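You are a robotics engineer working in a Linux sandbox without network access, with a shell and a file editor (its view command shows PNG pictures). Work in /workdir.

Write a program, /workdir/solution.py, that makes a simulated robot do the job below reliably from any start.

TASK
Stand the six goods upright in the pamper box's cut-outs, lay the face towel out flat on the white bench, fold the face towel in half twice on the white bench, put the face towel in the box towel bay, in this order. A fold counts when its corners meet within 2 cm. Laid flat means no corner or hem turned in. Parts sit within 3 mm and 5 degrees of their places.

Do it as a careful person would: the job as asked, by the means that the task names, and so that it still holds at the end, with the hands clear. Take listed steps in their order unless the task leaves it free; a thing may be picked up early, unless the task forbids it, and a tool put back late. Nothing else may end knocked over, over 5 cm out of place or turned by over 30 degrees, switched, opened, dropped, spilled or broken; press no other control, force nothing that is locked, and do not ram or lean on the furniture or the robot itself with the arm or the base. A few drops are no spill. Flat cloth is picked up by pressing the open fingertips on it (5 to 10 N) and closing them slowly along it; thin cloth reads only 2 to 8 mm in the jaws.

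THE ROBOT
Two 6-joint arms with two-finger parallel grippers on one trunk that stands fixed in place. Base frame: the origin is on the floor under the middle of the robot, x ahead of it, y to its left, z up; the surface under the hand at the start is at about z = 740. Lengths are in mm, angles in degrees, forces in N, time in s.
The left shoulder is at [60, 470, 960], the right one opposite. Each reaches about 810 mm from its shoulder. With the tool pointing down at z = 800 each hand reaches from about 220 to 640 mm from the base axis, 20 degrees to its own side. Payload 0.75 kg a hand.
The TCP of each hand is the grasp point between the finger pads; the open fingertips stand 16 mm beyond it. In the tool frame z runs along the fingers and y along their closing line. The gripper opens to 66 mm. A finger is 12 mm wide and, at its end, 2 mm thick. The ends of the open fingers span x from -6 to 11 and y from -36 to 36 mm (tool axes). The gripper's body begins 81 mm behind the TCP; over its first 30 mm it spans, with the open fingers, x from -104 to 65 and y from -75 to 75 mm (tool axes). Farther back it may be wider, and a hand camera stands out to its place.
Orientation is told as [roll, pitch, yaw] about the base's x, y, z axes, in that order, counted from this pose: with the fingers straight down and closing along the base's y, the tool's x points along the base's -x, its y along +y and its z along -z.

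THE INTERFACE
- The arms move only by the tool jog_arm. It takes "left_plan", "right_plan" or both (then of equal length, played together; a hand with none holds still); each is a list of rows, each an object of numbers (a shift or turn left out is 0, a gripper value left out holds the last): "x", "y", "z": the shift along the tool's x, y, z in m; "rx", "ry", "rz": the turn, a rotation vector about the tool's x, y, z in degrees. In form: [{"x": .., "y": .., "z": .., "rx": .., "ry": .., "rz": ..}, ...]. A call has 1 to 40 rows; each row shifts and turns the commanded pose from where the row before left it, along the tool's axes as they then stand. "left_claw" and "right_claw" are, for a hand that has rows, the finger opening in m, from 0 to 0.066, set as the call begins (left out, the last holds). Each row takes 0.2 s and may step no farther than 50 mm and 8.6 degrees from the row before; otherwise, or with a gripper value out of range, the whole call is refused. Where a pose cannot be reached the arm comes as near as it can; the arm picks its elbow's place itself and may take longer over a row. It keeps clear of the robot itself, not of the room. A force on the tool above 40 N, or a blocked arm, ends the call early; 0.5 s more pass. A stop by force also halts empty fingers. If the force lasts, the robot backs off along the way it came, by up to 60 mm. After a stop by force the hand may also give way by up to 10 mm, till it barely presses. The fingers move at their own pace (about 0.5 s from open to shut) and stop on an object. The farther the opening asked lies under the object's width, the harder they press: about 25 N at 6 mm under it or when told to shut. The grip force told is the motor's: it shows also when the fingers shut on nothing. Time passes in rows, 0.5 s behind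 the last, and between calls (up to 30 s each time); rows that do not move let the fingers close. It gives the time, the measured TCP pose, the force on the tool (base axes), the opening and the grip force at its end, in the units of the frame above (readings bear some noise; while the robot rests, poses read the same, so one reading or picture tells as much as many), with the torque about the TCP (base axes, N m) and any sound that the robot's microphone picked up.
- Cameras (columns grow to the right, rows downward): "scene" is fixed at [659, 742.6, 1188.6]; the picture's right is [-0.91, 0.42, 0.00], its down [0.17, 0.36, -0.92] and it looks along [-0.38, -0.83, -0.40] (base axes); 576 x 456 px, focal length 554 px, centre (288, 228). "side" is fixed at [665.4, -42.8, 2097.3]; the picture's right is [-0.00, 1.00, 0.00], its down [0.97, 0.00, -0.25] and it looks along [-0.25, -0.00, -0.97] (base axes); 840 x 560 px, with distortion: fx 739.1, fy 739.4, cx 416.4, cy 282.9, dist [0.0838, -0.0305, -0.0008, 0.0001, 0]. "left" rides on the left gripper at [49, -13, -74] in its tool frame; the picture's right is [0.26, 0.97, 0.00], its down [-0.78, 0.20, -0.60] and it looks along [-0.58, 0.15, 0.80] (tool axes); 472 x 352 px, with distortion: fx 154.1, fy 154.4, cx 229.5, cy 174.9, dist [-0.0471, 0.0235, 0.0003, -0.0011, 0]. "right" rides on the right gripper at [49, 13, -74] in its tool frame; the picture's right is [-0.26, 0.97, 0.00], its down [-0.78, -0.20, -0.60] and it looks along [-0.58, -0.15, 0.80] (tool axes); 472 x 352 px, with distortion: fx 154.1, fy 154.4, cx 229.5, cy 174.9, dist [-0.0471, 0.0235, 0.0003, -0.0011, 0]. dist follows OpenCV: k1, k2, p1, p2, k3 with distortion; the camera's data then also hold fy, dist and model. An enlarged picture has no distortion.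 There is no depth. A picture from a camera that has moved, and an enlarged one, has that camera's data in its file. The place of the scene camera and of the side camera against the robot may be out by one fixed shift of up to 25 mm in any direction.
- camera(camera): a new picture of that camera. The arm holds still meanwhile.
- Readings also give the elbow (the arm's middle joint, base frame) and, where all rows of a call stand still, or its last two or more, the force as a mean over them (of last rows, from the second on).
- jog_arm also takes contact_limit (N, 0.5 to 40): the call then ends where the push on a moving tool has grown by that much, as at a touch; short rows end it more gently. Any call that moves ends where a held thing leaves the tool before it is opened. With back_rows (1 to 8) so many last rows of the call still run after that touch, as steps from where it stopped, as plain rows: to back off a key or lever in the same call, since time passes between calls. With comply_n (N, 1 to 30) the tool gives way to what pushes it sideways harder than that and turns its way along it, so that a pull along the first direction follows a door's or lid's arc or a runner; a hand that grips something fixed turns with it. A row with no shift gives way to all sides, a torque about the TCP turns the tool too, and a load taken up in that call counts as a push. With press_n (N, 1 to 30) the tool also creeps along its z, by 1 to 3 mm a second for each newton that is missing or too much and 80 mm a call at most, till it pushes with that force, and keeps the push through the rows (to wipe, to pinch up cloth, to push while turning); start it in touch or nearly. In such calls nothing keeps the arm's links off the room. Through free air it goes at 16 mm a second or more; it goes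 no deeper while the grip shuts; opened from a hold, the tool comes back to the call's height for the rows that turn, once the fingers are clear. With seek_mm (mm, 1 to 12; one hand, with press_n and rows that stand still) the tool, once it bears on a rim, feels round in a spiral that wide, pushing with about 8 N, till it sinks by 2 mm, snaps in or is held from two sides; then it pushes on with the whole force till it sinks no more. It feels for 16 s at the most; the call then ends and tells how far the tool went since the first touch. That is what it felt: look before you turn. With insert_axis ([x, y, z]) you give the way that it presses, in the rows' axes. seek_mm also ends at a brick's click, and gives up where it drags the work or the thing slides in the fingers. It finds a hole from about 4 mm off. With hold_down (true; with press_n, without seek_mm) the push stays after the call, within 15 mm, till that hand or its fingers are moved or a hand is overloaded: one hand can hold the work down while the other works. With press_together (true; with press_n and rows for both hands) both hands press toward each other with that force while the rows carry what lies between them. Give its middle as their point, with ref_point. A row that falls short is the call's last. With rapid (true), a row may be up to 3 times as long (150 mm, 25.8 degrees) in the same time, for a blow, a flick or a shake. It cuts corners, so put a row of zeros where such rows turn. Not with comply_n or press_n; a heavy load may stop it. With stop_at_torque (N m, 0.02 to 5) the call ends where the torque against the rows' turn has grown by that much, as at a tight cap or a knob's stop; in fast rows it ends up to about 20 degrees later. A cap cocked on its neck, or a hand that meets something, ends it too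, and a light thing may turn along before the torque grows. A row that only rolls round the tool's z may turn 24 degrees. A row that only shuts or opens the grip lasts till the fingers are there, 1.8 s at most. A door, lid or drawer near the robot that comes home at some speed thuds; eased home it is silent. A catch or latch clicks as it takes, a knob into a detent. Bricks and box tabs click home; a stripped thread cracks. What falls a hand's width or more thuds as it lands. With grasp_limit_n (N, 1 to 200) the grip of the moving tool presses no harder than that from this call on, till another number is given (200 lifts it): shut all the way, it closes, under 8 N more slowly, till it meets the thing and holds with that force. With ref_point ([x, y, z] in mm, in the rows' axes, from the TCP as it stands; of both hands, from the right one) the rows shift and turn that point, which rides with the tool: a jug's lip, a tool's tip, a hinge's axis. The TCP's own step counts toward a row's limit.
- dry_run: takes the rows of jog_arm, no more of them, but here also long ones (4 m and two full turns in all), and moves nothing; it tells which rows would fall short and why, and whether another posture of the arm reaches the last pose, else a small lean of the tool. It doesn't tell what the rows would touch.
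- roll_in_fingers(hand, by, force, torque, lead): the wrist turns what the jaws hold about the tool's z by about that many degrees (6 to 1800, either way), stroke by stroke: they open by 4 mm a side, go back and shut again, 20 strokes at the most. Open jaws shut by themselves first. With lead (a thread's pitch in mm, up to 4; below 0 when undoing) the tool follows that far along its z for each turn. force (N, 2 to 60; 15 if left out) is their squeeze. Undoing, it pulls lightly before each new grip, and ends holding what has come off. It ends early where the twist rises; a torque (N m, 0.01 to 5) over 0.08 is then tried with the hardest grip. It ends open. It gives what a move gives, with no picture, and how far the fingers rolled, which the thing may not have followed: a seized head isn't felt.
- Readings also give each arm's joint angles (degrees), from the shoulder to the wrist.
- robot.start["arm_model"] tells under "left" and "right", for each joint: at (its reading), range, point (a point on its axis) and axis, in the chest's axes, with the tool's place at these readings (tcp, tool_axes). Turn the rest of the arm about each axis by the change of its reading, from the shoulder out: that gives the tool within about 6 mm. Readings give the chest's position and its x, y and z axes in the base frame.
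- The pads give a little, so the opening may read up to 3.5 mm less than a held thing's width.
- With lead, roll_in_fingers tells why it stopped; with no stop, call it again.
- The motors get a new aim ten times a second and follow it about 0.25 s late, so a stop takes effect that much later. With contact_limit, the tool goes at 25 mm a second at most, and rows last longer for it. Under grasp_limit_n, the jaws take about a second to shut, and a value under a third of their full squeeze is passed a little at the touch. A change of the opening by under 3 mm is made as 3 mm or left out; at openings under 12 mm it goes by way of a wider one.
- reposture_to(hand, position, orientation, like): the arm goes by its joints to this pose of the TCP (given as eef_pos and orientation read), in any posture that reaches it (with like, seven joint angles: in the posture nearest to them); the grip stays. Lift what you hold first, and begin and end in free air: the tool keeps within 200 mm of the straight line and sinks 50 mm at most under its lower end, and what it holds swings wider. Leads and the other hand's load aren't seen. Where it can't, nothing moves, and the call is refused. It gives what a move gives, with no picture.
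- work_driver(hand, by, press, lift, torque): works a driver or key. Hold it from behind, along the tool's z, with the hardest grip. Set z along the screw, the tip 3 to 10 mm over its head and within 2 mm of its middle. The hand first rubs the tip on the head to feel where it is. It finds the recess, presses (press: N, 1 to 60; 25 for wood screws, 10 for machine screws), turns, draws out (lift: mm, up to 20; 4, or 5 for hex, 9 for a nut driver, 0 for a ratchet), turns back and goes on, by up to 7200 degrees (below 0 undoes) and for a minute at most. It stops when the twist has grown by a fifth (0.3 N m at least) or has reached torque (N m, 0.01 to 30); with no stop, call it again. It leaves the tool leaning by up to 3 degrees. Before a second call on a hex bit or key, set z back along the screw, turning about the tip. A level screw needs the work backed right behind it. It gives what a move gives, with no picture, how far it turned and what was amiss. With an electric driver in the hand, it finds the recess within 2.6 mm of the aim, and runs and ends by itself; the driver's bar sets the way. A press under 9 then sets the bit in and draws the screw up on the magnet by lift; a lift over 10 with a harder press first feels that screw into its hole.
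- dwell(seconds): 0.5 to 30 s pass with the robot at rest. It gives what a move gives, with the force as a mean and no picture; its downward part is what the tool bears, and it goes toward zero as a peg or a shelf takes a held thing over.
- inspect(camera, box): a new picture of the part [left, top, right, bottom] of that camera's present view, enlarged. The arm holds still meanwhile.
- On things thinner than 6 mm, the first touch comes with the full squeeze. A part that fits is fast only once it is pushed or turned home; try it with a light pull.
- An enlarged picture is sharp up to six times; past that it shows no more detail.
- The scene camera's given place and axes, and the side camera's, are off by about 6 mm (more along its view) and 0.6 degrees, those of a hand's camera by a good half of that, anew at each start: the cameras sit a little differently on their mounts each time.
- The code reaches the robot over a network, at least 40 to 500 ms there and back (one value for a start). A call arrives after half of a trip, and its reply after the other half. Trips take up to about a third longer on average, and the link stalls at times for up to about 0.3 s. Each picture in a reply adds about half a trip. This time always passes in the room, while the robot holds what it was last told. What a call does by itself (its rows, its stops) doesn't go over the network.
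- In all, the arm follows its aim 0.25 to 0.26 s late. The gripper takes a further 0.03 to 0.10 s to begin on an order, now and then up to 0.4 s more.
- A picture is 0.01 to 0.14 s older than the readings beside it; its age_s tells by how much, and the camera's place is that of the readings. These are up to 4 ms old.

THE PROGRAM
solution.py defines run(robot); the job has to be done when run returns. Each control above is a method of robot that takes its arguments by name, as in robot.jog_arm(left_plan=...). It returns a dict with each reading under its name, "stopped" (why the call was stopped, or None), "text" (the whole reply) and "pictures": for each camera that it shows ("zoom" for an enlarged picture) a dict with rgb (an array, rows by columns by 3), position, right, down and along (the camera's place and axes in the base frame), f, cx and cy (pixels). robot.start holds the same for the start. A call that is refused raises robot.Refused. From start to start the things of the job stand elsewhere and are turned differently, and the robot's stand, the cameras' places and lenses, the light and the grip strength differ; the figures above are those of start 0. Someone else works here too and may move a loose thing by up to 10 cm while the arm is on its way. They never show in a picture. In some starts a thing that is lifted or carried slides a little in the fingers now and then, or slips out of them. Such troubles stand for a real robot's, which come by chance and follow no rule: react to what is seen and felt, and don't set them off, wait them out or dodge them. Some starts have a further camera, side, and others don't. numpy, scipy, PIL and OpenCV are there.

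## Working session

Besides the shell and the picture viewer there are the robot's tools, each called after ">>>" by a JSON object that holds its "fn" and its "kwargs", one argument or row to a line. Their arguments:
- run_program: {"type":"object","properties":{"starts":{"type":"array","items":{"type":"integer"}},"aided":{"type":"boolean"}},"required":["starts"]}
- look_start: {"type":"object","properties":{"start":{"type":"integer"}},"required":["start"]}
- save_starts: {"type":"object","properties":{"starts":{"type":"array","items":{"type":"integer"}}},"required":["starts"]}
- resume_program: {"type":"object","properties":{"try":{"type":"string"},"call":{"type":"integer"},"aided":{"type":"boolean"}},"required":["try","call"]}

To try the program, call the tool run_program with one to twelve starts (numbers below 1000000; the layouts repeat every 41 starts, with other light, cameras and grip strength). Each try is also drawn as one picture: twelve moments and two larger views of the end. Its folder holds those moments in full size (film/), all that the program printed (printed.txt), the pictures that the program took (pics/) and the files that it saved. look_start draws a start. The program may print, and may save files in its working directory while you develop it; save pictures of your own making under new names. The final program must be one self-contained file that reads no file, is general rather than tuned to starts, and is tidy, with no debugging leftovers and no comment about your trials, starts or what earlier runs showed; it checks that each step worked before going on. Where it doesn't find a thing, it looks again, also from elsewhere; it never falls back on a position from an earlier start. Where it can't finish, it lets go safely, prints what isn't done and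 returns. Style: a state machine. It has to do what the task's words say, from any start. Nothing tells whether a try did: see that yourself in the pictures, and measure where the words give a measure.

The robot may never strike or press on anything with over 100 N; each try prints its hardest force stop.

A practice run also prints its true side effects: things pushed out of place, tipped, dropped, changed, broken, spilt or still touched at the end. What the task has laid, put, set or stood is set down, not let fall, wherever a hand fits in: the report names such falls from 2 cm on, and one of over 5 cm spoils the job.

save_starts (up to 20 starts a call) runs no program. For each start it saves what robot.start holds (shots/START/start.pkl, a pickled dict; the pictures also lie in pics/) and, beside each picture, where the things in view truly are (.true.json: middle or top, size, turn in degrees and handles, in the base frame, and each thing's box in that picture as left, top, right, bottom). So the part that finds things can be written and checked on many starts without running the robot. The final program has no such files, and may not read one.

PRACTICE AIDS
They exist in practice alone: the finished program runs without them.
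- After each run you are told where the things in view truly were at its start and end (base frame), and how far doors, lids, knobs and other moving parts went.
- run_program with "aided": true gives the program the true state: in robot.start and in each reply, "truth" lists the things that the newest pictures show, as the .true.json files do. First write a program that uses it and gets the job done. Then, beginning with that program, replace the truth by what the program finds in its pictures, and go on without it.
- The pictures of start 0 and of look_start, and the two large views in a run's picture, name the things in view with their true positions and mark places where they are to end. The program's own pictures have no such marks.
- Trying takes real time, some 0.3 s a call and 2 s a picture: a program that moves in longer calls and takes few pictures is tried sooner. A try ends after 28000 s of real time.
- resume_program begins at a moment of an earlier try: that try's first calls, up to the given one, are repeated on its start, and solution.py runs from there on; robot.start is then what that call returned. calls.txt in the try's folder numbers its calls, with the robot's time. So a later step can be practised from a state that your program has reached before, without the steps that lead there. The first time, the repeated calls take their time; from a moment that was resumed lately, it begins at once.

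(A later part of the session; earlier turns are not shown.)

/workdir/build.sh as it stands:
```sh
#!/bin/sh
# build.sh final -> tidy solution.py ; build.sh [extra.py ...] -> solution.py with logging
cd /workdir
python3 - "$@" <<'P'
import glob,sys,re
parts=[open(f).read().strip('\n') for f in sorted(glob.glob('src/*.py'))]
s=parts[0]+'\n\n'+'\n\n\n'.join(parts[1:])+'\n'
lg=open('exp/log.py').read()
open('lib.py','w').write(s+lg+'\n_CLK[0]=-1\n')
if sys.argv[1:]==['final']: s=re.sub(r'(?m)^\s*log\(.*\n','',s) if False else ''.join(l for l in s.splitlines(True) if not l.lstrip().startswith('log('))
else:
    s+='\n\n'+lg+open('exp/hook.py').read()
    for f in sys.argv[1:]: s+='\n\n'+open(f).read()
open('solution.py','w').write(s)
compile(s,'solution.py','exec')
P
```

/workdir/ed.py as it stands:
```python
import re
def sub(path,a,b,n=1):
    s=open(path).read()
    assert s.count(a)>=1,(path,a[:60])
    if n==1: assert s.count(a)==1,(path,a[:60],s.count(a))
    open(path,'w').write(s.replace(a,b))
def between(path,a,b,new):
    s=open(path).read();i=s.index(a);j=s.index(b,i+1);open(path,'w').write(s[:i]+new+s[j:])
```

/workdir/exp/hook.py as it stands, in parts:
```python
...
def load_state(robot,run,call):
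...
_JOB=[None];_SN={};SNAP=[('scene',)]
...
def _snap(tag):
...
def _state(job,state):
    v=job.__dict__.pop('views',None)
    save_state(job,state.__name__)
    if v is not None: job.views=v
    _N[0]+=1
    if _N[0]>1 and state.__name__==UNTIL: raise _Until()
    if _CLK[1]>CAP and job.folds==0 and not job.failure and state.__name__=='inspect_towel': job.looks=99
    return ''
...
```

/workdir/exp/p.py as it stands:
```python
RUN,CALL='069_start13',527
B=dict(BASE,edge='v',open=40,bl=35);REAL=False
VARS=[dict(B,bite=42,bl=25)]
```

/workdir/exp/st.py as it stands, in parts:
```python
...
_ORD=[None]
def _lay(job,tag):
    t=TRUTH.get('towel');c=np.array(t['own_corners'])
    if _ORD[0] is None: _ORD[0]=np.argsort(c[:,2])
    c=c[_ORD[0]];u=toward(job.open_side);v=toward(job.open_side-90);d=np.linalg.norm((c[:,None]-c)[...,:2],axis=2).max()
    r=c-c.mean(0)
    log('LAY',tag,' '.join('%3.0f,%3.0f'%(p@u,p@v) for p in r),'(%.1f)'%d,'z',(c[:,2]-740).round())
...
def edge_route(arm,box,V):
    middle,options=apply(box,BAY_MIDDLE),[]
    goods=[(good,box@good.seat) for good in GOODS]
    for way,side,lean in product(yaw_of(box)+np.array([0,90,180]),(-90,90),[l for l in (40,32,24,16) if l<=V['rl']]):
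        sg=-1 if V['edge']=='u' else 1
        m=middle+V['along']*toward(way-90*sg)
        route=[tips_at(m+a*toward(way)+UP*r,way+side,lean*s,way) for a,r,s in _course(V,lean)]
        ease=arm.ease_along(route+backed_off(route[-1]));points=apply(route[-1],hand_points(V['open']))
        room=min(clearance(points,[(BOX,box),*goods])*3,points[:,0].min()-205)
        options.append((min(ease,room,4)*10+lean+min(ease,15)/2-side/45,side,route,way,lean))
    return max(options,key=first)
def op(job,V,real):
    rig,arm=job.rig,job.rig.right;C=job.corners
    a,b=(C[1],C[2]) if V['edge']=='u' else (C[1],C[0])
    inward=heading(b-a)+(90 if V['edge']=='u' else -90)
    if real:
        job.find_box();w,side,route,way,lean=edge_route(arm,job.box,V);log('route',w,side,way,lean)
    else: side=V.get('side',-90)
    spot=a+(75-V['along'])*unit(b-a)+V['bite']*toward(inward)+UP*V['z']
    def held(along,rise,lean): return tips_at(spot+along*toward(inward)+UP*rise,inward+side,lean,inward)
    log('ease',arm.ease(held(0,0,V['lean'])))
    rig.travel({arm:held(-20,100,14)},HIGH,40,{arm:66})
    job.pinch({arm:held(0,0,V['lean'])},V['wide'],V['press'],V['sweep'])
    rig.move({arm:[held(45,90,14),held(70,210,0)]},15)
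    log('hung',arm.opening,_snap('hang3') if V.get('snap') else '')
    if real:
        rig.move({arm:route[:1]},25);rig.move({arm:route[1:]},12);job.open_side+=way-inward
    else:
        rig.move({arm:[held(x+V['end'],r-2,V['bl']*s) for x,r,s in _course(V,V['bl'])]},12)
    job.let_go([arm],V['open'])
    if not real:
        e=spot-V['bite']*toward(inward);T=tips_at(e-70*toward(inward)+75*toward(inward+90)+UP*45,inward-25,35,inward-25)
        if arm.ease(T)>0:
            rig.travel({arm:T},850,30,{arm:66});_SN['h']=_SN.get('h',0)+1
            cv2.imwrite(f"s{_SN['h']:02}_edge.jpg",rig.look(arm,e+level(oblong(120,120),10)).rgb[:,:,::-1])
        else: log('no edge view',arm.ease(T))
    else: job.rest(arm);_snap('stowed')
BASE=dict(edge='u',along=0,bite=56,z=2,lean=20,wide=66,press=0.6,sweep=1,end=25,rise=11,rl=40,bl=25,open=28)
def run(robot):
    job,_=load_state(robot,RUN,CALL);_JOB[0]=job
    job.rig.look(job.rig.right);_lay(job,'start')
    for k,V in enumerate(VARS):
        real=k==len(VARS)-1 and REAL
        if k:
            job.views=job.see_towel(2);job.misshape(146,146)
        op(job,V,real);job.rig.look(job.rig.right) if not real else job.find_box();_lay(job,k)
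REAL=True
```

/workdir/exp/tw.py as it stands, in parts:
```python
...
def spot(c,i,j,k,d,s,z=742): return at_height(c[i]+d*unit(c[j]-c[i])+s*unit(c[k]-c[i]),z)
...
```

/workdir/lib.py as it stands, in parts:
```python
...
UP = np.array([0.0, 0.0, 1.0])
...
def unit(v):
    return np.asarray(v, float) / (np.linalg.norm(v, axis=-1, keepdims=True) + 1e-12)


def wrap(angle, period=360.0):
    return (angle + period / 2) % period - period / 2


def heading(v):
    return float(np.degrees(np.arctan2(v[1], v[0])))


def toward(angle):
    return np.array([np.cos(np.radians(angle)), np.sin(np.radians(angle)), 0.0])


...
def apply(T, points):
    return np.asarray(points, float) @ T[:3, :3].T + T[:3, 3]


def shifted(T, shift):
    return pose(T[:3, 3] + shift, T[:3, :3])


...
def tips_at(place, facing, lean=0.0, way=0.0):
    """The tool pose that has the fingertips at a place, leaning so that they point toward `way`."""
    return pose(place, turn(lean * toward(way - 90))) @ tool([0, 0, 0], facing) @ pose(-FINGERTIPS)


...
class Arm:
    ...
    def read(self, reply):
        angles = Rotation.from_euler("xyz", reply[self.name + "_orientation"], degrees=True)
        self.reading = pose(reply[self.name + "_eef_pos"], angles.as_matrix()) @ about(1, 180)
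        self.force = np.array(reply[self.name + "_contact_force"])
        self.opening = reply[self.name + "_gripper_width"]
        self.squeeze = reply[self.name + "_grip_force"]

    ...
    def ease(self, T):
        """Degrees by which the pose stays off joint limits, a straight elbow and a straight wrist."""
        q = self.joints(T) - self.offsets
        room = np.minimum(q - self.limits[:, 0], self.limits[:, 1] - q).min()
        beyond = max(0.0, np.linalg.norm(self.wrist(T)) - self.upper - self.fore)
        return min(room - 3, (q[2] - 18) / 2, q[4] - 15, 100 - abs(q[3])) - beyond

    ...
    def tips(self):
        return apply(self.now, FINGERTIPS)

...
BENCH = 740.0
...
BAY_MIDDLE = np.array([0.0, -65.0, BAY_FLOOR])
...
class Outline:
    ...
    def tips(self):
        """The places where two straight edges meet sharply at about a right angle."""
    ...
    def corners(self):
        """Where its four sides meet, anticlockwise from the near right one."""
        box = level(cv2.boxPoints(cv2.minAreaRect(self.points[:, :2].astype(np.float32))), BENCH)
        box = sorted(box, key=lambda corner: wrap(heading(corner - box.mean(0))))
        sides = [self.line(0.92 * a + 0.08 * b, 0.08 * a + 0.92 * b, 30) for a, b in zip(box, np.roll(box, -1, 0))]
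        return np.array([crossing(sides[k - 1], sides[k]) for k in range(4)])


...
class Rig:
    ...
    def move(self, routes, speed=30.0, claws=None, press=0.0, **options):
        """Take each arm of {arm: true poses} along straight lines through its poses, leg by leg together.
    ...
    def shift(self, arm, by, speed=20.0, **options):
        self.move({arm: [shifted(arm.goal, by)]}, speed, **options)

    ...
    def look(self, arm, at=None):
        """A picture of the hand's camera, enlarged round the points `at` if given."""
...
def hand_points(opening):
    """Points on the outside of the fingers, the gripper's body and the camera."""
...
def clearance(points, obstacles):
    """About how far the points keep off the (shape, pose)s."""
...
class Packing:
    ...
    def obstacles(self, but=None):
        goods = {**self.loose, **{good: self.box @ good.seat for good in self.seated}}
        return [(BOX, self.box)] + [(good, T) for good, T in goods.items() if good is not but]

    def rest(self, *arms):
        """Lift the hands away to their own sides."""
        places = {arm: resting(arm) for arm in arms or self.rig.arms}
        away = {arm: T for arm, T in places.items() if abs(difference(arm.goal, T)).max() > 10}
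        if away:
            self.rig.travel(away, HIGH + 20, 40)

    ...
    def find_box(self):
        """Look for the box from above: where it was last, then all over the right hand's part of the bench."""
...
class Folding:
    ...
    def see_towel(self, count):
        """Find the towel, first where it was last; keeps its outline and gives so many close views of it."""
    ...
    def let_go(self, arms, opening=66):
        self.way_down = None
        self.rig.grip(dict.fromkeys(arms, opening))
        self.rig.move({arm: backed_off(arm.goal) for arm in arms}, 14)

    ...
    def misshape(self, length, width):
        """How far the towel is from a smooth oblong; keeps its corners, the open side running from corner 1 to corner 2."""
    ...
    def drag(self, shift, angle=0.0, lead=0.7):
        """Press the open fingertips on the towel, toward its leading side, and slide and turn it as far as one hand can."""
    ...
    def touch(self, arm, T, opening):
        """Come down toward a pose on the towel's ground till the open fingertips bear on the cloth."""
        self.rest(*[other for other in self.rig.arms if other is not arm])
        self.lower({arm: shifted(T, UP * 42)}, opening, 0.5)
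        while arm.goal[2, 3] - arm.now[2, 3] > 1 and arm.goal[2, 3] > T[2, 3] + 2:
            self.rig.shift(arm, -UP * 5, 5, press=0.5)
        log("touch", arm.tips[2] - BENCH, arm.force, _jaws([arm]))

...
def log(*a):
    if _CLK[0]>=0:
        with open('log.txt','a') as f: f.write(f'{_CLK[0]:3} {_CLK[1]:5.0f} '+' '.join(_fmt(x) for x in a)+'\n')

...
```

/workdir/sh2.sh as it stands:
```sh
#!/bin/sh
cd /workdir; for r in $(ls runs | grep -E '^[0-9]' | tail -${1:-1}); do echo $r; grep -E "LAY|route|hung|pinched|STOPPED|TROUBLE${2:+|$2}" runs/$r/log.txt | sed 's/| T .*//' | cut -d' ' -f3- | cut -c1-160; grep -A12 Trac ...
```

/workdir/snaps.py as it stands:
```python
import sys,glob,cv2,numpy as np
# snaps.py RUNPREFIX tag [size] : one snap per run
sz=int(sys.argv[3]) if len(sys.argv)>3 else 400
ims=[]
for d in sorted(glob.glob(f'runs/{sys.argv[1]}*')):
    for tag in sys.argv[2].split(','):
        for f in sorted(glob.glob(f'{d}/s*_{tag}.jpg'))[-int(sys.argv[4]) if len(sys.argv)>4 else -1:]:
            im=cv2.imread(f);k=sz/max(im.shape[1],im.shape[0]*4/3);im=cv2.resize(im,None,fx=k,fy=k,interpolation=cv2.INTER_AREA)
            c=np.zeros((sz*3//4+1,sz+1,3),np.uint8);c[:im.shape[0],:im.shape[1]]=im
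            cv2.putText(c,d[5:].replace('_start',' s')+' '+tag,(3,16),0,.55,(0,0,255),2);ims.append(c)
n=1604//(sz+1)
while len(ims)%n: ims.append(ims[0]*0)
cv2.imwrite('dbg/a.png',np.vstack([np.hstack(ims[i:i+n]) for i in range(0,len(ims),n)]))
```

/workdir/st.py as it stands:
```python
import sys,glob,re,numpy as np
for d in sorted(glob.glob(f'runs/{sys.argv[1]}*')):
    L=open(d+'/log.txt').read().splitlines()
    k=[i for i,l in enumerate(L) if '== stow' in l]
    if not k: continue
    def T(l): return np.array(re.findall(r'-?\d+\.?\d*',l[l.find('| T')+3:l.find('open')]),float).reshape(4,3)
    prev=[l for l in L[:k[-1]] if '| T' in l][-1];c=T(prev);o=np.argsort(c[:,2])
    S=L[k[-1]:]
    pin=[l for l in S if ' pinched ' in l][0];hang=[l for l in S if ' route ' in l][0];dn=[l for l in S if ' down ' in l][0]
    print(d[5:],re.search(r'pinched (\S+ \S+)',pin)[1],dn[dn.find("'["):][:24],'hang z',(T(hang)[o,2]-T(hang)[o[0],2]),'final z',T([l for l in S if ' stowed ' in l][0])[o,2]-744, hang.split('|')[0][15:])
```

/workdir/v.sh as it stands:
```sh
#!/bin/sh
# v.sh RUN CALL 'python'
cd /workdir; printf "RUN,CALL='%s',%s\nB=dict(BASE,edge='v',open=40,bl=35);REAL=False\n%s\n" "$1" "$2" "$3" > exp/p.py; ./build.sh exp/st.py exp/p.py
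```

>>> {"fn": "resume_program", "kwargs": {
  "try": "069_start13",
  "call": 527,
  "aided": true
}}

```text
start 13: the program crashed; ended at 1114 s after 14 calls; force stops 1, the hardest at 40 N; side effects: none; picture: runs/072_start13/film.png
truly, at the start (base frame, mm): pamper box middle [531.0, 68.0, 760.0], turned 85.0 degrees; lip balm middle [506.0, -162.0, 773.0], turned 18.0 degrees; guest soap middle [274.0, -308.0, 764.0], turned -120.0 degrees; salts tube middle [539.0, -88.0, 784.0], turned 143.0 degrees; butter tin middle [316.0, -111.0, 761.0], turned -117.0 degrees; bath oil bottle middle [363.0, -351.0, 781.0], turned 132.0 degrees; beeswax candle middle [416.0, -214.0, 764.0], turned -9.0 degrees; face towel middle [411.0, 322.0, 761.0], its own corners [[479.0, 340.0, 766.0], [436.0, 266.0, 743.0], [495.0, 301.0, 743.0], [310.0, 424.0, 743.0]], 26% lying open; white bench top [540.0, 110.0, 740.0], turned -90.0 degrees; box towel bay top [596.0, 62.0, 744.0], turned 85.0 degrees
truly, at the end (base frame, mm): pamper box middle [383.0, -410.0, 760.0], turned 84.0 degrees; lip balm middle [311.0, -469.0, 787.0], turned 43.0 degrees; guest soap middle [318.0, -405.0, 778.0], turned -95.0 degrees; salts tube middle [326.0, -338.0, 798.0], turned -154.0 degrees; butter tin middle [250.0, -457.0, 775.0], turned -129.0 degrees; bath oil bottle middle [257.0, -396.0, 795.0], turned 174.0 degrees; beeswax candle middle [264.0, -335.0, 778.0], turned -36.0 degrees; face towel middle [364.0, -82.0, 756.0], its own corners [[374.0, -166.0, 751.0], [384.0, -163.0, 775.0], [378.0, -179.0, 762.0], [363.0, -179.0, 747.0]], 27% lying open; white bench top [540.0, 110.0, 740.0], turned -90.0 degrees; box towel bay top [448.0, -417.0,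 744.0], turned 84.0 degrees
Traceback (most recent call last):
  File "solution.py", line 2295, in run
    op(job,V,real);job.rig.look(job.rig.right) if not real else job.find_box();_lay(job,k)
    ~~^^^^^^^^^^^^
  File "solution.py", line 2283, in op
    rig.travel({arm:T},850,30,{arm:66});_SN['h']=_SN.get('h',0)+1
    ~~~~~~~~~~^^^^^^^^^^^^^^^^^^^^^^^^^
  File "solution.py", line 986, in travel
    self.move(routes, speed, claws)
    ~~~~~~~~~^^^^^^^^^^^^^^^^^^^^^^
  File "solution.py", line 978, in move
    self.play(paths, claws, **options)
    ~~~~~~~~~^^^^^^^^^^^^^^^^^^^^^^^^^
  File "solution.py", line 964, in play
    raise Stopped(reply["stopped"] or "a pose is out of reach")
<run_path>.Stopped: a pose is out of reach
```

```bash
cd /workdir && ./v.sh 069_start13 527 "VARS=[dict(B,bite=42,bl=25)]"
```

```text
(no output)
```

>>> {"fn": "resume_program", "kwargs": {
  "try": "069_start13",
  "call": 527,
  "aided": true
}}

```text
start 13: the program crashed; ended at 1114 s after 14 calls; force stops 1, the hardest at 40 N; side effects: none; picture: runs/073_start13/film.png
truly, at the start (base frame, mm): pamper box middle [531.0, 68.0, 760.0], turned 85.0 degrees; lip balm middle [506.0, -162.0, 773.0], turned 18.0 degrees; guest soap middle [274.0, -308.0, 764.0], turned -120.0 degrees; salts tube middle [539.0, -88.0, 784.0], turned 143.0 degrees; butter tin middle [316.0, -111.0, 761.0], turned -117.0 degrees; bath oil bottle middle [363.0, -351.0, 781.0], turned 132.0 degrees; beeswax candle middle [416.0, -214.0, 764.0], turned -9.0 degrees; face towel middle [411.0, 322.0, 761.0], its own corners [[479.0, 340.0, 766.0], [436.0, 266.0, 743.0], [495.0, 301.0, 743.0], [310.0, 424.0, 743.0]], 26% lying open; white bench top [540.0, 110.0, 740.0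], turned -90.0 degrees; box towel bay top [596.0, 62.0, 744.0], turned 85.0 degrees
truly, at the end (base frame, mm): pamper box middle [383.0, -410.0, 760.0], turned 84.0 degrees; lip balm middle [311.0, -469.0, 787.0], turned 43.0 degrees; guest soap middle [318.0, -405.0, 778.0], turned -95.0 degrees; salts tube middle [326.0, -338.0, 798.0], turned -154.0 degrees; butter tin middle [250.0, -457.0, 775.0], turned -129.0 degrees; bath oil bottle middle [257.0, -396.0, 795.0], turned 174.0 degrees; beeswax candle middle [264.0, -335.0, 778.0], turned -36.0 degrees; face towel middle [377.0, -74.0, 756.0], its own corners [[399.0, -162.0, 754.0], [401.0, -154.0, 777.0], [419.0, -159.0, 761.0], [412.0, -160.0, 758.0]], 26% lying open; white bench top [540.0, 110.0, 740.0], turned -90.0 degrees; box towel bay top [448.0, -417.0, 744.0], turned 84.0 degrees
Traceback (most recent call last):
  File "solution.py", line 2295, in run
    op(job,V,real);job.rig.look(job.rig.right) if not real else job.find_box();_lay(job,k)
    ~~^^^^^^^^^^^^
  File "solution.py", line 2283, in op
    rig.travel({arm:T},850,30,{arm:66});_SN['h']=_SN.get('h',0)+1
    ~~~~~~~~~~^^^^^^^^^^^^^^^^^^^^^^^^^
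  File "solution.py", line 986, in travel
    self.move(routes, speed, claws)
    ~~~~~~~~~^^^^^^^^^^^^^^^^^^^^^^
  File "solution.py", line 978, in move
    self.play(paths, claws, **options)
    ~~~~~~~~~^^^^^^^^^^^^^^^^^^^^^^^^^
  File "solution.py", line 964, in play
    raise Stopped(reply["stopped"] or "a pose is out of reach")
<run_path>.Stopped: a pose is out of reach
```

```bash
cd /workdir && ./sh2.sh 2 'no edge'; python3 snaps.py '07[23]' edge 800 3
```

```text
072_start13
1083 LAY start  -3,  6   1,  2  10, -3  -9, -6 (19.2) z [3.0 11.0 21.0 25.0]
1094 STOPPED stopped in row 3 (right hand): the force on the tool passed its limit at 40 N (the readings are from after the stop); the commanded pose is now the
1098 pinched [[11.8 32.3]] 
1101 hung 11.50 
    rig.travel({arm:T},850,30,{arm:66});_SN['h']=_SN.get('h',0)+1
    ~~~~~~~~~~^^^^^^^^^^^^^^^^^^^^^^^^^
  File "solution.py", line 986, in travel
    self.move(routes, speed, claws)
073_start13
1083 LAY start  -3,  6   1,  2  10, -3  -9, -6 (19.2) z [3.0 11.0 21.0 25.0]
1094 STOPPED stopped in row 3 (right hand): the force on the tool passed its limit at 40 N (the readings are from after the stop); the commanded pose is now the
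1097 pinched [[8.7 25.6]] 
1101 hung 8.70 
    rig.travel({arm:T},850,30,{arm:66});_SN['h']=_SN.get('h',0)+1
    ~~~~~~~~~~^^^^^^^^^^^^^^^^^^^^^^^^^
  File "solution.py", line 986, in travel
    self.move(routes, speed, claws)
Traceback (most recent call last):
  File "/workdir/snaps.py", line 13, in <module>
    cv2.imwrite('dbg/a.png',np.vstack([np.hstack(ims[i:i+n]) for i in range(0,len(ims),n)]))
                            ~~~~~~~~~^^^^^^^^^^^^^^^^^^^^^^^^^^^^^^^^^^^^^^^^^^^^^^^^^^^^^^
    return _nx.concatenate(arrs, 0, dtype=dtype, casting=casting)
           ~~~~~~~~~~~~~~~^^^^^^^^^^^^^^^^^^^^^^^^^^^^^^^^^^^^^^^
ValueError: need at least one array to concatenate
```

```bash
cd /workdir && python3 - <<'E'
from ed import *
s=open('exp/st.py').read()
a=s.index("    if not real:\n        e=spot");b=s.index("    else: job.rest(arm);_snap('stowed')")
s=s[:a]+"    job.rest(arm);_snap('stowed' if real else 'op')"+s[b+len("    else: job.rest(arm);_snap('stowed')"):]
s=s.replace("a,b=(C[1],C[2]) if V['edge']=='u' else (C[1],C[0])","a,b=dict(u=(C[1],C[2]),v=(C[1],C[0]),c=(C[2],C[3]))[V['edge']]")
s=s.replace("(90 if V['edge']=='u' else -90)","(-90 if V['edge']=='v' else 90)").replace("sg=-1 if V['edge']=='u' else 1","sg=1 if V['edge']=='v' else -1")
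s=s.replace("    job.rig.look(job.rig.right);_lay(job,'start')","""    while TURN is not None and abs(wrap(TURN-job.open_side))>15:
        job.drag(np.array([400,-40,BENCH])-job.corners.mean(0),np.clip(wrap(TURN-job.open_side-1),-90,90),0);job.views=job.see_towel(2);job.misshape(146,146)
    job.rig.look(job.rig.right);_lay(job,'start');_state(job,job.stow)""")
s=s.replace("REAL=True","REAL=True;TURN=None")
s=s.replace("    job.let_go([arm],V['open'])","    if V.get('snap'): _snap('op')\n    job.let_go([arm],V['open'])")
open('exp/st.py','w').write(s)
E
./v.sh 069_start13 527 "TURN=140;C=dict(B,edge='c',bite=48,bl=25,end=45);VARS=[dict(C,snap=1),C,C]"
```

```text
(no output)
```

>>> {"fn": "resume_program", "kwargs": {
  "try": "069_start13",
  "call": 527,
  "aided": true
}}

```text
start 13: the program crashed; ended at 1165 s after 39 calls; force stops 0; side effects: none; picture: runs/074_start13/film.png
truly, at the start (base frame, mm): pamper box middle [531.0, 68.0, 760.0], turned 85.0 degrees; lip balm middle [506.0, -162.0, 773.0], turned 18.0 degrees; guest soap middle [274.0, -308.0, 764.0], turned -120.0 degrees; salts tube middle [539.0, -88.0, 784.0], turned 143.0 degrees; butter tin middle [316.0, -111.0, 761.0], turned -117.0 degrees; bath oil bottle middle [363.0, -351.0, 781.0], turned 132.0 degrees; beeswax candle middle [416.0, -214.0, 764.0], turned -9.0 degrees; face towel middle [411.0, 322.0, 761.0], its own corners [[479.0, 340.0, 766.0], [436.0, 266.0, 743.0], [495.0, 301.0, 743.0], [310.0, 424.0, 743.0]], 26% lying open; white bench top [540.0, 110.0, 740.0], turned -90.0 degrees; box towel bay top [596.0, 62.0, 744.0], turned 85.0 degrees
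truly, at the end (base frame, mm): pamper box middle [383.0, -410.0, 760.0], turned 84.0 degrees; lip balm middle [311.0, -469.0, 787.0], turned 43.0 degrees; guest soap middle [318.0, -405.0, 778.0], turned -95.0 degrees; salts tube middle [326.0, -338.0, 798.0], turned -154.0 degrees; butter tin middle [250.0, -457.0, 775.0], turned -129.0 degrees; bath oil bottle middle [257.0, -396.0, 795.0], turned 174.0 degrees; beeswax candle middle [264.0, -335.0, 778.0], turned -36.0 degrees; face towel middle [397.0, -44.0, 752.0], its own corners [[389.0, 55.0, 743.0], [394.0, 42.0, 765.0], [379.0, 55.0, 760.0], [385.0, 54.0, 750.0]], 27% lying open; white bench top [540.0, 110.0, 740.0], turned -90.0 degrees; box towel bay top [448.0, -417.0, 744.0], turned 84.0 degrees
Traceback (most recent call last):
  File "solution.py", line 2292, in run
    op(job,V,real);job.rig.look(job.rig.right) if not real else job.find_box();_lay(job,k)
    ~~^^^^^^^^^^^^
  File "solution.py", line 2271, in op
    rig.travel({arm:held(-20,100,14)},HIGH,40,{arm:66})
    ~~~~~~~~~~^^^^^^^^^^^^^^^^^^^^^^^^^^^^^^^^^^^^^^^^^
  File "solution.py", line 986, in travel
    self.move(routes, speed, claws)
    ~~~~~~~~~^^^^^^^^^^^^^^^^^^^^^^
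  File "solution.py", line 978, in move
    self.play(paths, claws, **options)
    ~~~~~~~~~^^^^^^^^^^^^^^^^^^^^^^^^^
  File "solution.py", line 964, in play
    raise Stopped(reply["stopped"] or "a pose is out of reach")
<run_path>.Stopped: a pose is out of reach
```

```bash
cd /workdir && ./sh2.sh 1 'ease'; python3 snaps.py 074 hang3,op 400 4
```

```text
074_start13
1116 creases 0.00
1162 creases 0.00
1162 LAY start   0,  4   3,  1   8, -2 -11, -3 (19.8) z [3.0 10.0 20.0 25.0]
1162 ease 10.93
    rig.travel({arm:held(-20,100,14)},HIGH,40,{arm:66})
    ~~~~~~~~~~^^^^^^^^^^^^^^^^^^^^^^^^^^^^^^^^^^^^^^^^^
  File "solution.py", line 986, in travel
    self.move(routes, speed, claws)
Traceback (most recent call last):
  File "/workdir/snaps.py", line 13, in <module>
    cv2.imwrite('dbg/a.png',np.vstack([np.hstack(ims[i:i+n]) for i in range(0,len(ims),n)]))
                            ~~~~~~~~~^^^^^^^^^^^^^^^^^^^^^^^^^^^^^^^^^^^^^^^^^^^^^^^^^^^^^^
    return _nx.concatenate(arrs, 0, dtype=dtype, casting=casting)
           ~~~~~~~~~~~~~~~^^^^^^^^^^^^^^^^^^^^^^^^^^^^^^^^^^^^^^^
ValueError: need at least one array to concatenate
```

```bash
cd /workdir && tail -c 1800 runs/074_start13/replies.txt | cut -c1-900; tail -3 runs/074_start13/calls.txt | cut -c1-200; grep -n "out of reach" runs/072_start13/replies.txt | cut -c1-500
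```

```text
], [0.0, 1.0, 0.0], [0.0, 0.0, 1.0]]
--563 clock: 1161.5
left_eef_pos: [339.8, -11.3, 977.5]
left_orientation: [7.2, -3.2, -106.0]
left_contact_force: [-8.8, 15.2, -4.5]
left_wrist_torque: [-0.19, -0.14, -0.03]
left_gripper_width: 65.7
left_grip_force: 0.1
left_joint angles: [60.8, 38.0, 0.0, 49.0, -2.8, 85.7, -45.0]
left_elbow: [173.0, 268.2, 1159.9]
right_eef_pos: [293.3, -431.3, 1019.8]
right_orientation: [-0.4, 1.5, 2.3]
right_contact_force: [5.0, 1.5, -0.3]
right_wrist_torque: [-0.04, -0.21, 0.01]
right_gripper_width: 65.7
right_grip_force: 0.0
right_joint angles: [9.6, -21.6, 0.0, 119.6, -0.2, 83.6, 7.2]
right_elbow: [6.2, -479.2, 1260.9]
left joints allow a turn about the tool's z of: [130.0, -220.0]
chest position: [-0.0, 0.0, 960.0]
chest axes: [[1.0, 0.0, 0.0], [0.0, 1.0, 0.0], [0.0, 0.0, 1.0]]
--564 2.34 times; it has an f, cx and cy of its own
--565 taken
--566 clock: 1165.1
left_eef_pos: [342.6, -10.1, 977.6]
left_orientation: [7.2, -3.1, -106.1]
left_contact_force: [-4.5, 8.5, -1.2]
left_wrist_torque: [-0.11, 0.01, 0.01]
left_gripper_width: 65.7
left_grip_force: 0.0
left_joint angles: [60.5, 38.1, 0.0, 48.9, -2.9, 85.7, -45.4]
left_elbow: [174.0, 268.1, 1159.0]
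right_eef_pos: [371.7, -98.0, 901.6]
right_orientation: [12.6, -0.5, -33.5]
right_contact_force: [-5.9, -9.1, 0.8]
right_wrist_torque: [-0.05, 0.19, 0.01]
right_gripper_width: 65.7
right_grip_force: 0.1
right_joint angles: [49.6, 21.8, 0.0, 91.7, 1.3, 53.9, 82.4]
right_elbow: [167.9, -343.1, 1215.9]
right hand out of reach, approached as far as the arm can: row 13 (row 13: the arm would meet the other arm; short by 9.0 mm and 1.0 degrees)
right joints allow a turn about the tool's z of: [90.0, -250.0]
chest position: [-0.0, 0.0, 960.0]
chest axes: [[1.0, 0.0, 0.0], [0.0, 1.0, 0.0], [0.0, 0.0, 1.0]]
564 1161.5 s inspect
565 1161.9 s camera
566 1165.1 s jog_arm
279:right hand out of reach, approached as far as the arm can: row 18 (row 18: the arm would meet the robot's body; short by 7.0 mm and 0.0 degrees)
```

```bash
cd /workdir && sed -i "s/    rig.travel({arm:held(-20,100,14)},HIGH,40,{arm:66})/    job.rest(rig.left);rig.travel({arm:held(-20,100,14)},HIGH,40,{arm:66})/" exp/st.py && ./v.sh 074_start13 565 "C=dict(B,edge='c',bite=48,bl=25,end=45);VARS=[dict(C,snap=1),C,C]"
```

```text
(no output)
```

>>> {"fn": "resume_program", "kwargs": {
  "try": "074_start13",
  "call": 565,
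  "aided": true
}}

```text
start 13: the program ran to its end; ended at 1286 s after 62 calls; force stops 0; side effects: none; picture: runs/075_start13/film.png
truly, at the start (base frame, mm): pamper box middle [531.0, 68.0, 760.0], turned 85.0 degrees; lip balm middle [506.0, -162.0, 773.0], turned 18.0 degrees; guest soap middle [274.0, -308.0, 764.0], turned -120.0 degrees; salts tube middle [539.0, -88.0, 784.0], turned 143.0 degrees; butter tin middle [316.0, -111.0, 761.0], turned -117.0 degrees; bath oil bottle middle [363.0, -351.0, 781.0], turned 132.0 degrees; beeswax candle middle [416.0, -214.0, 764.0], turned -9.0 degrees; face towel middle [411.0, 322.0, 761.0], its own corners [[479.0, 340.0, 766.0], [436.0, 266.0, 743.0], [495.0, 301.0, 743.0], [310.0, 424.0, 743.0]], 26% lying open; white bench top [540.0, 110.0, 740.0], turned -90.0 degrees; box towel bay top [596.0, 62.0, 744.0], turned 85.0 degrees
truly, at the end (base frame, mm): pamper box middle [383.0, -410.0, 760.0], turned 84.0 degrees; lip balm middle [311.0, -469.0, 787.0], turned 43.0 degrees; guest soap middle [318.0, -405.0, 778.0], turned -95.0 degrees; salts tube middle [326.0, -338.0, 798.0], turned -154.0 degrees; butter tin middle [250.0, -457.0, 775.0], turned -129.0 degrees; bath oil bottle middle [257.0, -396.0, 795.0], turned 174.0 degrees; beeswax candle middle [264.0, -335.0, 778.0], turned -36.0 degrees; face towel middle [379.0, -90.0, 752.0], its own corners [[361.0, 1.0, 743.0], [383.0, 11.0, 747.0], [353.0, 6.0, 749.0], [338.0, -7.0, 747.0]], 29% lying open; white bench top [540.0, 110.0, 740.0], turned -90.0 degrees; box towel bay top [448.0, -417.0, 744.0], turned 84.0 degrees
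```

```bash
cd /workdir && ./sh2.sh 1 'ease'; python3 snaps.py 075 hang3,op 400 4
```

```text
075_start13
1162 LAY start   0,  4   3,  1   8, -2 -11, -3 (19.8) z [3.0 10.0 20.0 25.0]
1162 ease 10.93
1178 STOPPED stopped in row 3 (right hand): the held thing left the tool; the commanded pose is now the measured one
1180 pinched [[9.3 31.4]] 
1184 hung 8.70 
1197 LAY 0  -8, -6   7, -2  12,  1 -12,  6 (24.2) z [3.0 16.0 25.0 34.0]
1211 creases 0.00
1211 ease 9.36
1225 pinched [[13.0 33.0]] 
1229 hung 11.20 
1242 LAY 1  -7,  2   8,-15  11, -6 -13, 19 (39.9) z [3.0 7.0 12.0 7.0]
1256 creases 0.00
1256 ease 5.84
1270 pinched [[9.3 33.5]] 
1273 hung 8.70 
1286 LAY 2  -3, -0  12,-20   7, -1 -15, 21 (48.5) z [3.0 7.0 9.0 7.0]
```

View /workdir/dbg/a.png

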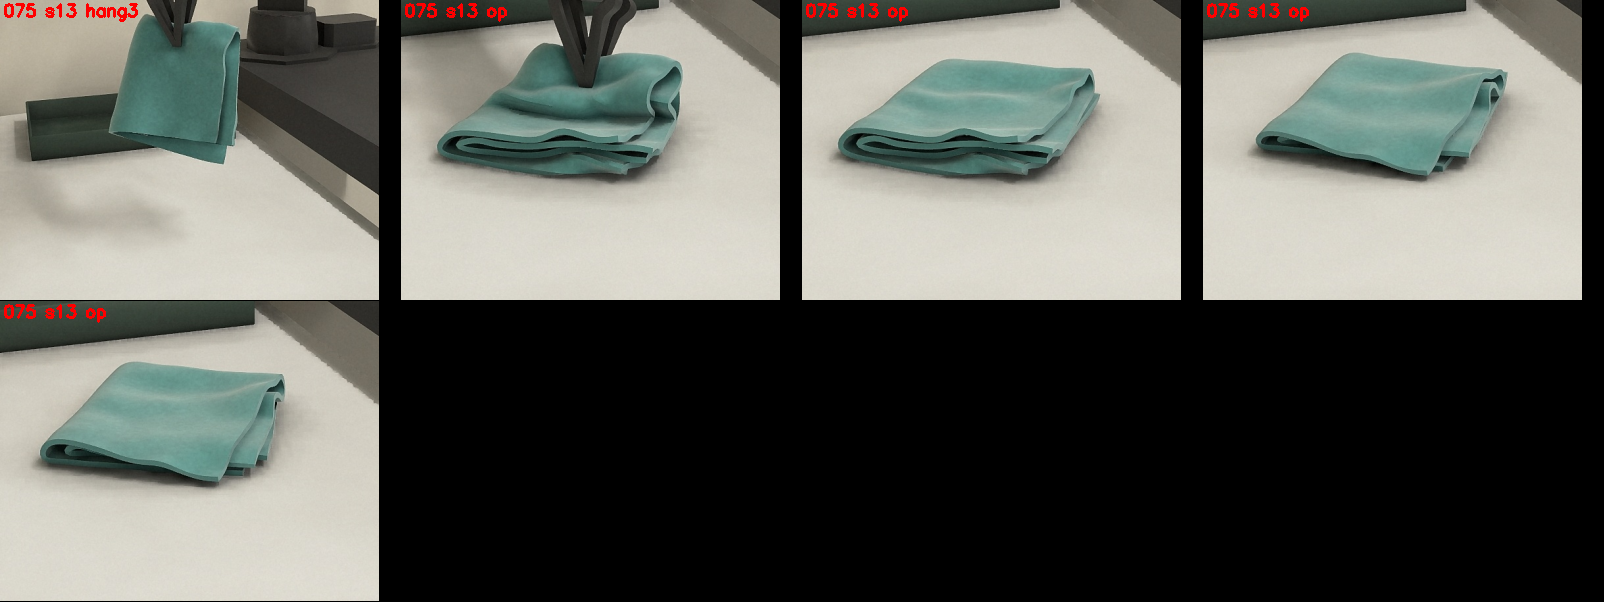

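```bash
cd /workdir && cat >> exp/st.py <<'E'
def slide_in_bay(job,by,at=-10,opening=66,press=0.4,cross=True):
    rig,arm=job.rig,job.rig.right
    way=toward(job.open_side-45);spot=apply(job.box,BAY_MIDDLE)+at*way
    poses=[tips_at(spot,heading(way)+a) for a in ((0,180) if cross else (90,-90))]
    T=max(poses,key=lambda T:min(arm.ease(T),10)+min(clearance(apply(shifted(T,UP*10-by*way),hand_points(opening)),job.obstacles()),10))
    job.touch(arm,T,opening)
    h=UP*(arm.tips[2]-spot[2]);rig.move({arm:[shifted(T,h-by*way)]},8,press=press)
    log('slid',arm.tips-spot,arm.force);rig.shift(arm,UP*120,14)
def bay_test(robot):
    job,_=load_state(robot,RUN,CALL);_JOB[0]=job
    job.find_box();_ORD[0]=np.array(ORD) if ORD else None;_lay(job,'start');_snap('stowed')
    for k,V in enumerate(VARS):
        slide_in_bay(job,**V);job.find_box();_lay(job,k);_snap('stowed')
ORD=None
E
for s in 0 13 17 18 21 23 28; do grep -h "== inspect_bay" runs/069_start$s/log.txt | cut -c1-30; done; c=$(grep -h "== inspect_bay" runs/069_start13/log.txt | cut -d' ' -f1); ./v.sh 069_start13 $c "run=bay_test;VARS=[dict(by=25),dict(by=15,at=-30)]"
```

```text
473   909 == inspect_bay 
545  1119 == inspect_bay 
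453   866 == inspect_bay 
629  1161 == inspect_bay 
437   952 == inspect_bay 
409   774 == inspect_bay 
616  1239 == inspect_bay 
```

>>> {"fn": "resume_program", "kwargs": {
  "try": "069_start13",
  "call": 545,
  "aided": true
}}

```text
start 13: the program ran to its end; ended at 1158 s after 32 calls; force stops 0; side effects: none; picture: runs/076_start13/film.png
truly, at the start (base frame, mm): pamper box middle [531.0, 68.0, 760.0], turned 85.0 degrees; lip balm middle [506.0, -162.0, 773.0], turned 18.0 degrees; guest soap middle [274.0, -308.0, 764.0], turned -120.0 degrees; salts tube middle [539.0, -88.0, 784.0], turned 143.0 degrees; butter tin middle [316.0, -111.0, 761.0], turned -117.0 degrees; bath oil bottle middle [363.0, -351.0, 781.0], turned 132.0 degrees; beeswax candle middle [416.0, -214.0, 764.0], turned -9.0 degrees; face towel middle [411.0, 322.0, 761.0], its own corners [[479.0, 340.0, 766.0], [436.0, 266.0, 743.0], [495.0, 301.0, 743.0], [310.0, 424.0, 743.0]], 26% lying open; white bench top [540.0, 110.0, 740.0], turned -90.0 degrees; box towel bay top [596.0, 62.0, 744.0], turned 85.0 degrees
truly, at the end (base frame, mm): pamper box middle [383.0, -410.0, 760.0], turned 84.0 degrees; lip balm middle [311.0, -469.0, 787.0], turned 43.0 degrees; guest soap middle [318.0, -405.0, 778.0], turned -95.0 degrees; salts tube middle [326.0, -338.0, 798.0], turned -154.0 degrees; butter tin middle [250.0, -457.0, 775.0], turned -129.0 degrees; bath oil bottle middle [257.0, -396.0, 795.0], turned 174.0 degrees; beeswax candle middle [264.0, -335.0, 778.0], turned -36.0 degrees; face towel middle [433.0, -407.0, 759.0], its own corners [[502.0, -459.0, 748.0], [488.0, -474.0, 776.0], [507.0, -469.0, 763.0], [494.0, -471.0, 752.0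]], 25% lying open; white bench top [540.0, 110.0, 740.0], turned -90.0 degrees; box towel bay top [448.0, -417.0, 744.0], turned 84.0 degrees
```

```bash
cd /workdir && ./v.sh 069_start17 453 "run=bay_test;VARS=[dict(by=25),dict(by=15,at=-30)]"
```

```text
(no output)
```

>>> {"fn": "resume_program", "kwargs": {
  "try": "069_start17",
  "call": 453,
  "aided": true
}}

```text
start 17: the program ran to its end; ended at 916 s after 33 calls; force stops 0; side effects: none; picture: runs/077_start17/film.png
truly, at the start (base frame, mm): pamper box middle [412.0, -167.0, 760.0], turned -94.0 degrees; lip balm middle [452.0, -583.0, 773.0], turned 175.0 degrees; guest soap middle [265.0, -409.0, 764.0], turned 160.0 degrees; salts tube middle [402.0, -495.0, 784.0], turned -47.0 degrees; butter tin middle [393.0, -383.0, 761.0], turned 75.0 degrees; bath oil bottle middle [673.0, -386.0, 781.0], turned -13.0 degrees; beeswax candle middle [322.0, -499.0, 764.0], turned 38.0 degrees; face towel middle [347.0, 134.0, 762.0], its own corners [[409.0, 173.0, 773.0], [362.0, 95.0, 742.0], [429.0, 122.0, 743.0], [247.0, 226.0, 743.0]], 25% lying open; white bench top [540.0, -90.0, 740.0], turned -90.0 degrees; box towel bay top [347.0, -162.0, 744.0], turned -94.0 degrees
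truly, at the end (base frame, mm): pamper box middle [480.0, -409.0, 760.0], turned -92.0 degrees; lip balm middle [546.0, -346.0, 787.0], turned -117.0 degrees; guest soap middle [545.0, -410.0, 778.0], turned -91.0 degrees; salts tube middle [543.0, -476.0, 798.0], turned -27.0 degrees; butter tin middle [608.0, -353.0, 775.0], turned 96.0 degrees; bath oil bottle middle [606.0, -414.0, 795.0], turned 88.0 degrees; beeswax candle middle [605.0, -474.0, 778.0], turned 89.0 degrees; face towel middle [442.0, -407.0, 757.0], its own corners [[366.0, -342.0, 767.0], [370.0, -353.0, 775.0], [386.0, -359.0, 786.0], [376.0, -327.0, 747.0]], 26% lying open; white bench top [540.0, -90.0, 740.0], turned -90.0 degrees; box towel bay top [415.0, -408.0, 744.0], turned -92.0 degrees
```

```bash
cd /workdir && ./sh2.sh 2 'slid|touch'; python3 snaps.py '07[67]' stowed 530 3
```

```text
076_start13
1121 LAY start   4,-10  -3,  2   8, -2  -9, 10 (23.6) z [10.0 13.0 23.0 34.0]
1132 touch 15.98 [0.8 0.2 10.5] 
1134 slid [-11.82 15.2 12.9] [9.7 0.0 0.3]
1140 LAY 0   4,-10  -4,  3   9, -0  -9,  7 (21.9) z [8.0 12.0 23.0 35.0]
1150 touch 15.81 [0.7 0.9 10.5] 
1152 slid [-5.38 7.9 13.04] [8.0 -1.6 -0.2]
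1157 LAY 1   3,-10  -3,  3   9, -0  -9,  7 (20.5) z [8.0 12.0 23.0 36.0]
077_start17
 868 LAY start  -2, 14   7,  2   3, -7  -8, -9 (23.5) z [7.0 30.0 40.0 43.0]
 882 touch 15.07 [-2.7 -0.1 7.3] 
 884 slid [17.63 -12.59 10.91] [-9.0 0.3 7.3]
 892 LAY 0  -2, 16   8,  3   4, -8 -10,-12 (28.9) z [7.0 28.0 37.0 45.0]
 906 touch 12.22 [-7.1 -0.8 16.0] 
 907 slid [9.81 -3.71 9.56] [-10.5 2.0 8.2]
 916 LAY 1  -1, 18   9,  3   4, -8 -12,-13 (33.5) z [7.0 27.0 35.0 46.0]
```

View /workdir/dbg/a.png

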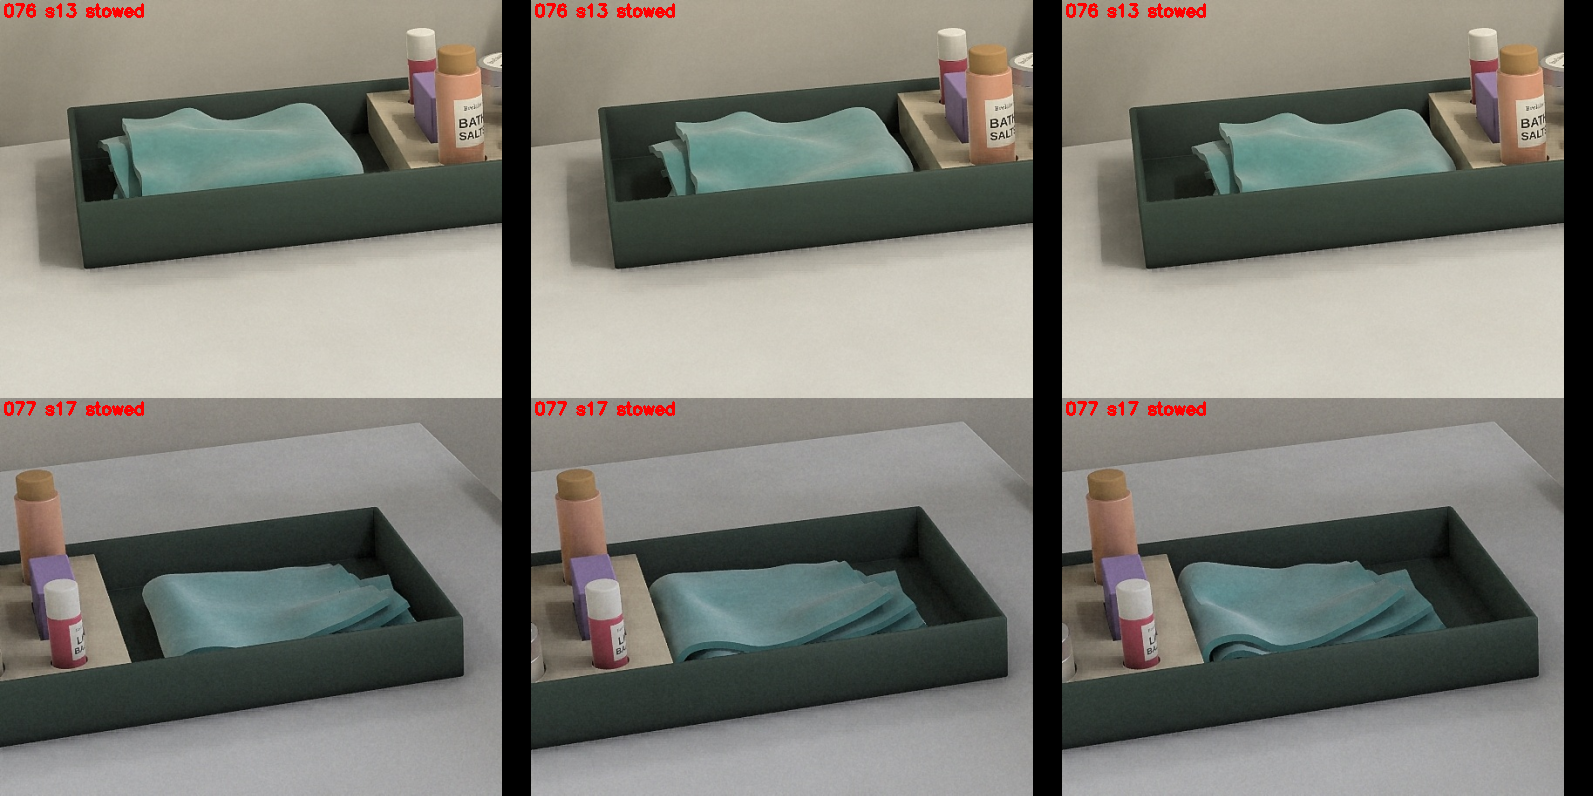

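```bash
cd /workdir && python3 - <<'E'
from ed import *
sub('exp/st.py',"    if real:\n        job.find_box();w,","    if V['edge'] in 'ko': a,b=(C[3],C[1]) if V['edge']=='k' else (C[1],C[3]);inward=heading(b-a)\n    if real:\n        job.find_box();w,")
sub('exp/st.py',"dict(u=(C[1],C[2]),","dict(k=C[:2],o=C[:2],u=(C[1],C[2]),")
sub('exp/st.py',"spot=a+(75-V['along'])*unit(b-a)+","spot=a+(V['edge'] not in 'ko')*(75-V['along'])*unit(b-a)+")
sub('exp/st.py',"held(70,210,0)]","held(70,230,0)]")
sub('exp/st.py',"    job.let_go([arm],V['open'])","""    for o in V.get('back',()):
        rig.move({arm:[shifted(arm.goal,-toward(way if real else inward)*V['back'][0]/2*0-toward(way if real else inward)*V.get('bs',5))]},5,{arm:o})
    job.let_go([arm],V['open'])""")
open('exp/st.py','a').write('''
def trail(L,extra=25): return lambda e,lean:[(L+extra-e+10,L+60,0),(L+extra-e,L,0),(L*.72+extra*.6-e,L*.78,.3),(L*.38+extra*.3-e,L*.48,.7),(L*.12-e,L*.2,1),(-e,14,1)]
''')
E
./v.sh 074_start13 565 "C=dict(B,edge='k',bite=52,bl=25,end=0,course=trail(165));VARS=[dict(C,snap=1),C,C]"
```

```text
(no output)
```

>>> {"fn": "resume_program", "kwargs": {
  "try": "074_start13",
  "call": 565,
  "aided": true
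}}

```text
start 13: the program ran to its end; ended at 1309 s after 66 calls; force stops 0; side effects: none; picture: runs/078_start13/film.png
truly, at the start (base frame, mm): pamper box middle [531.0, 68.0, 760.0], turned 85.0 degrees; lip balm middle [506.0, -162.0, 773.0], turned 18.0 degrees; guest soap middle [274.0, -308.0, 764.0], turned -120.0 degrees; salts tube middle [539.0, -88.0, 784.0], turned 143.0 degrees; butter tin middle [316.0, -111.0, 761.0], turned -117.0 degrees; bath oil bottle middle [363.0, -351.0, 781.0], turned 132.0 degrees; beeswax candle middle [416.0, -214.0, 764.0], turned -9.0 degrees; face towel middle [411.0, 322.0, 761.0], its own corners [[479.0, 340.0, 766.0], [436.0, 266.0, 743.0], [495.0, 301.0, 743.0], [310.0, 424.0, 743.0]], 26% lying open; white bench top [540.0, 110.0, 740.0], turned -90.0 degrees; box towel bay top [596.0, 62.0, 744.0], turned 85.0 degrees
truly, at the end (base frame, mm): pamper box middle [383.0, -410.0, 760.0], turned 84.0 degrees; lip balm middle [311.0, -469.0, 787.0], turned 43.0 degrees; guest soap middle [318.0, -405.0, 778.0], turned -95.0 degrees; salts tube middle [326.0, -338.0, 798.0], turned -154.0 degrees; butter tin middle [250.0, -457.0, 775.0], turned -129.0 degrees; bath oil bottle middle [257.0, -396.0, 795.0], turned 174.0 degrees; beeswax candle middle [264.0, -335.0, 778.0], turned -36.0 degrees; face towel middle [362.0, -6.0, 754.0], its own corners [[316.0, 53.0, 743.0], [333.0, 81.0, 771.0], [291.0, 57.0, 769.0], [289.0, 68.0, 761.0]], 27% lying open; white bench top [540.0, 110.0, 740.0], turned -90.0 degrees; box towel bay top [448.0, -417.0, 744.0], turned 84.0 degrees
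```

```bash
cd /workdir && ./sh2.sh 1 'ease'; python3 snaps.py 078 hang3,op 400 4
```

```text
078_start13
1162 LAY start   0,  4   3,  1   8, -2 -11, -3 (19.8) z [3.0 10.0 20.0 25.0]
1162 ease 25.39
1180 pinched [[9.6 29.1]] 
1184 hung 8.70 
1200 LAY 0 -18,-15  10, -4  14, -3  -7, 22 (39.2) z [3.0 8.0 20.0 30.0]
1218 creases 3.17
1218 ease 18.63
1236 pinched [[9.3 32.5]] 
1240 hung 8.70 
1256 LAY 1  -9, 11  16, -8  11,-13 -19, 10 (39.3) z [3.0 10.0 16.0 21.0]
1272 creases 2.33
1272 ease 18.77
1289 pinched [[9.0 33.0]] 
1293 hung 8.40 
1309 LAY 2 -11,-10  19, -1  14,-11 -22, 21 (48.4) z [3.0 21.0 29.0 31.0]
```

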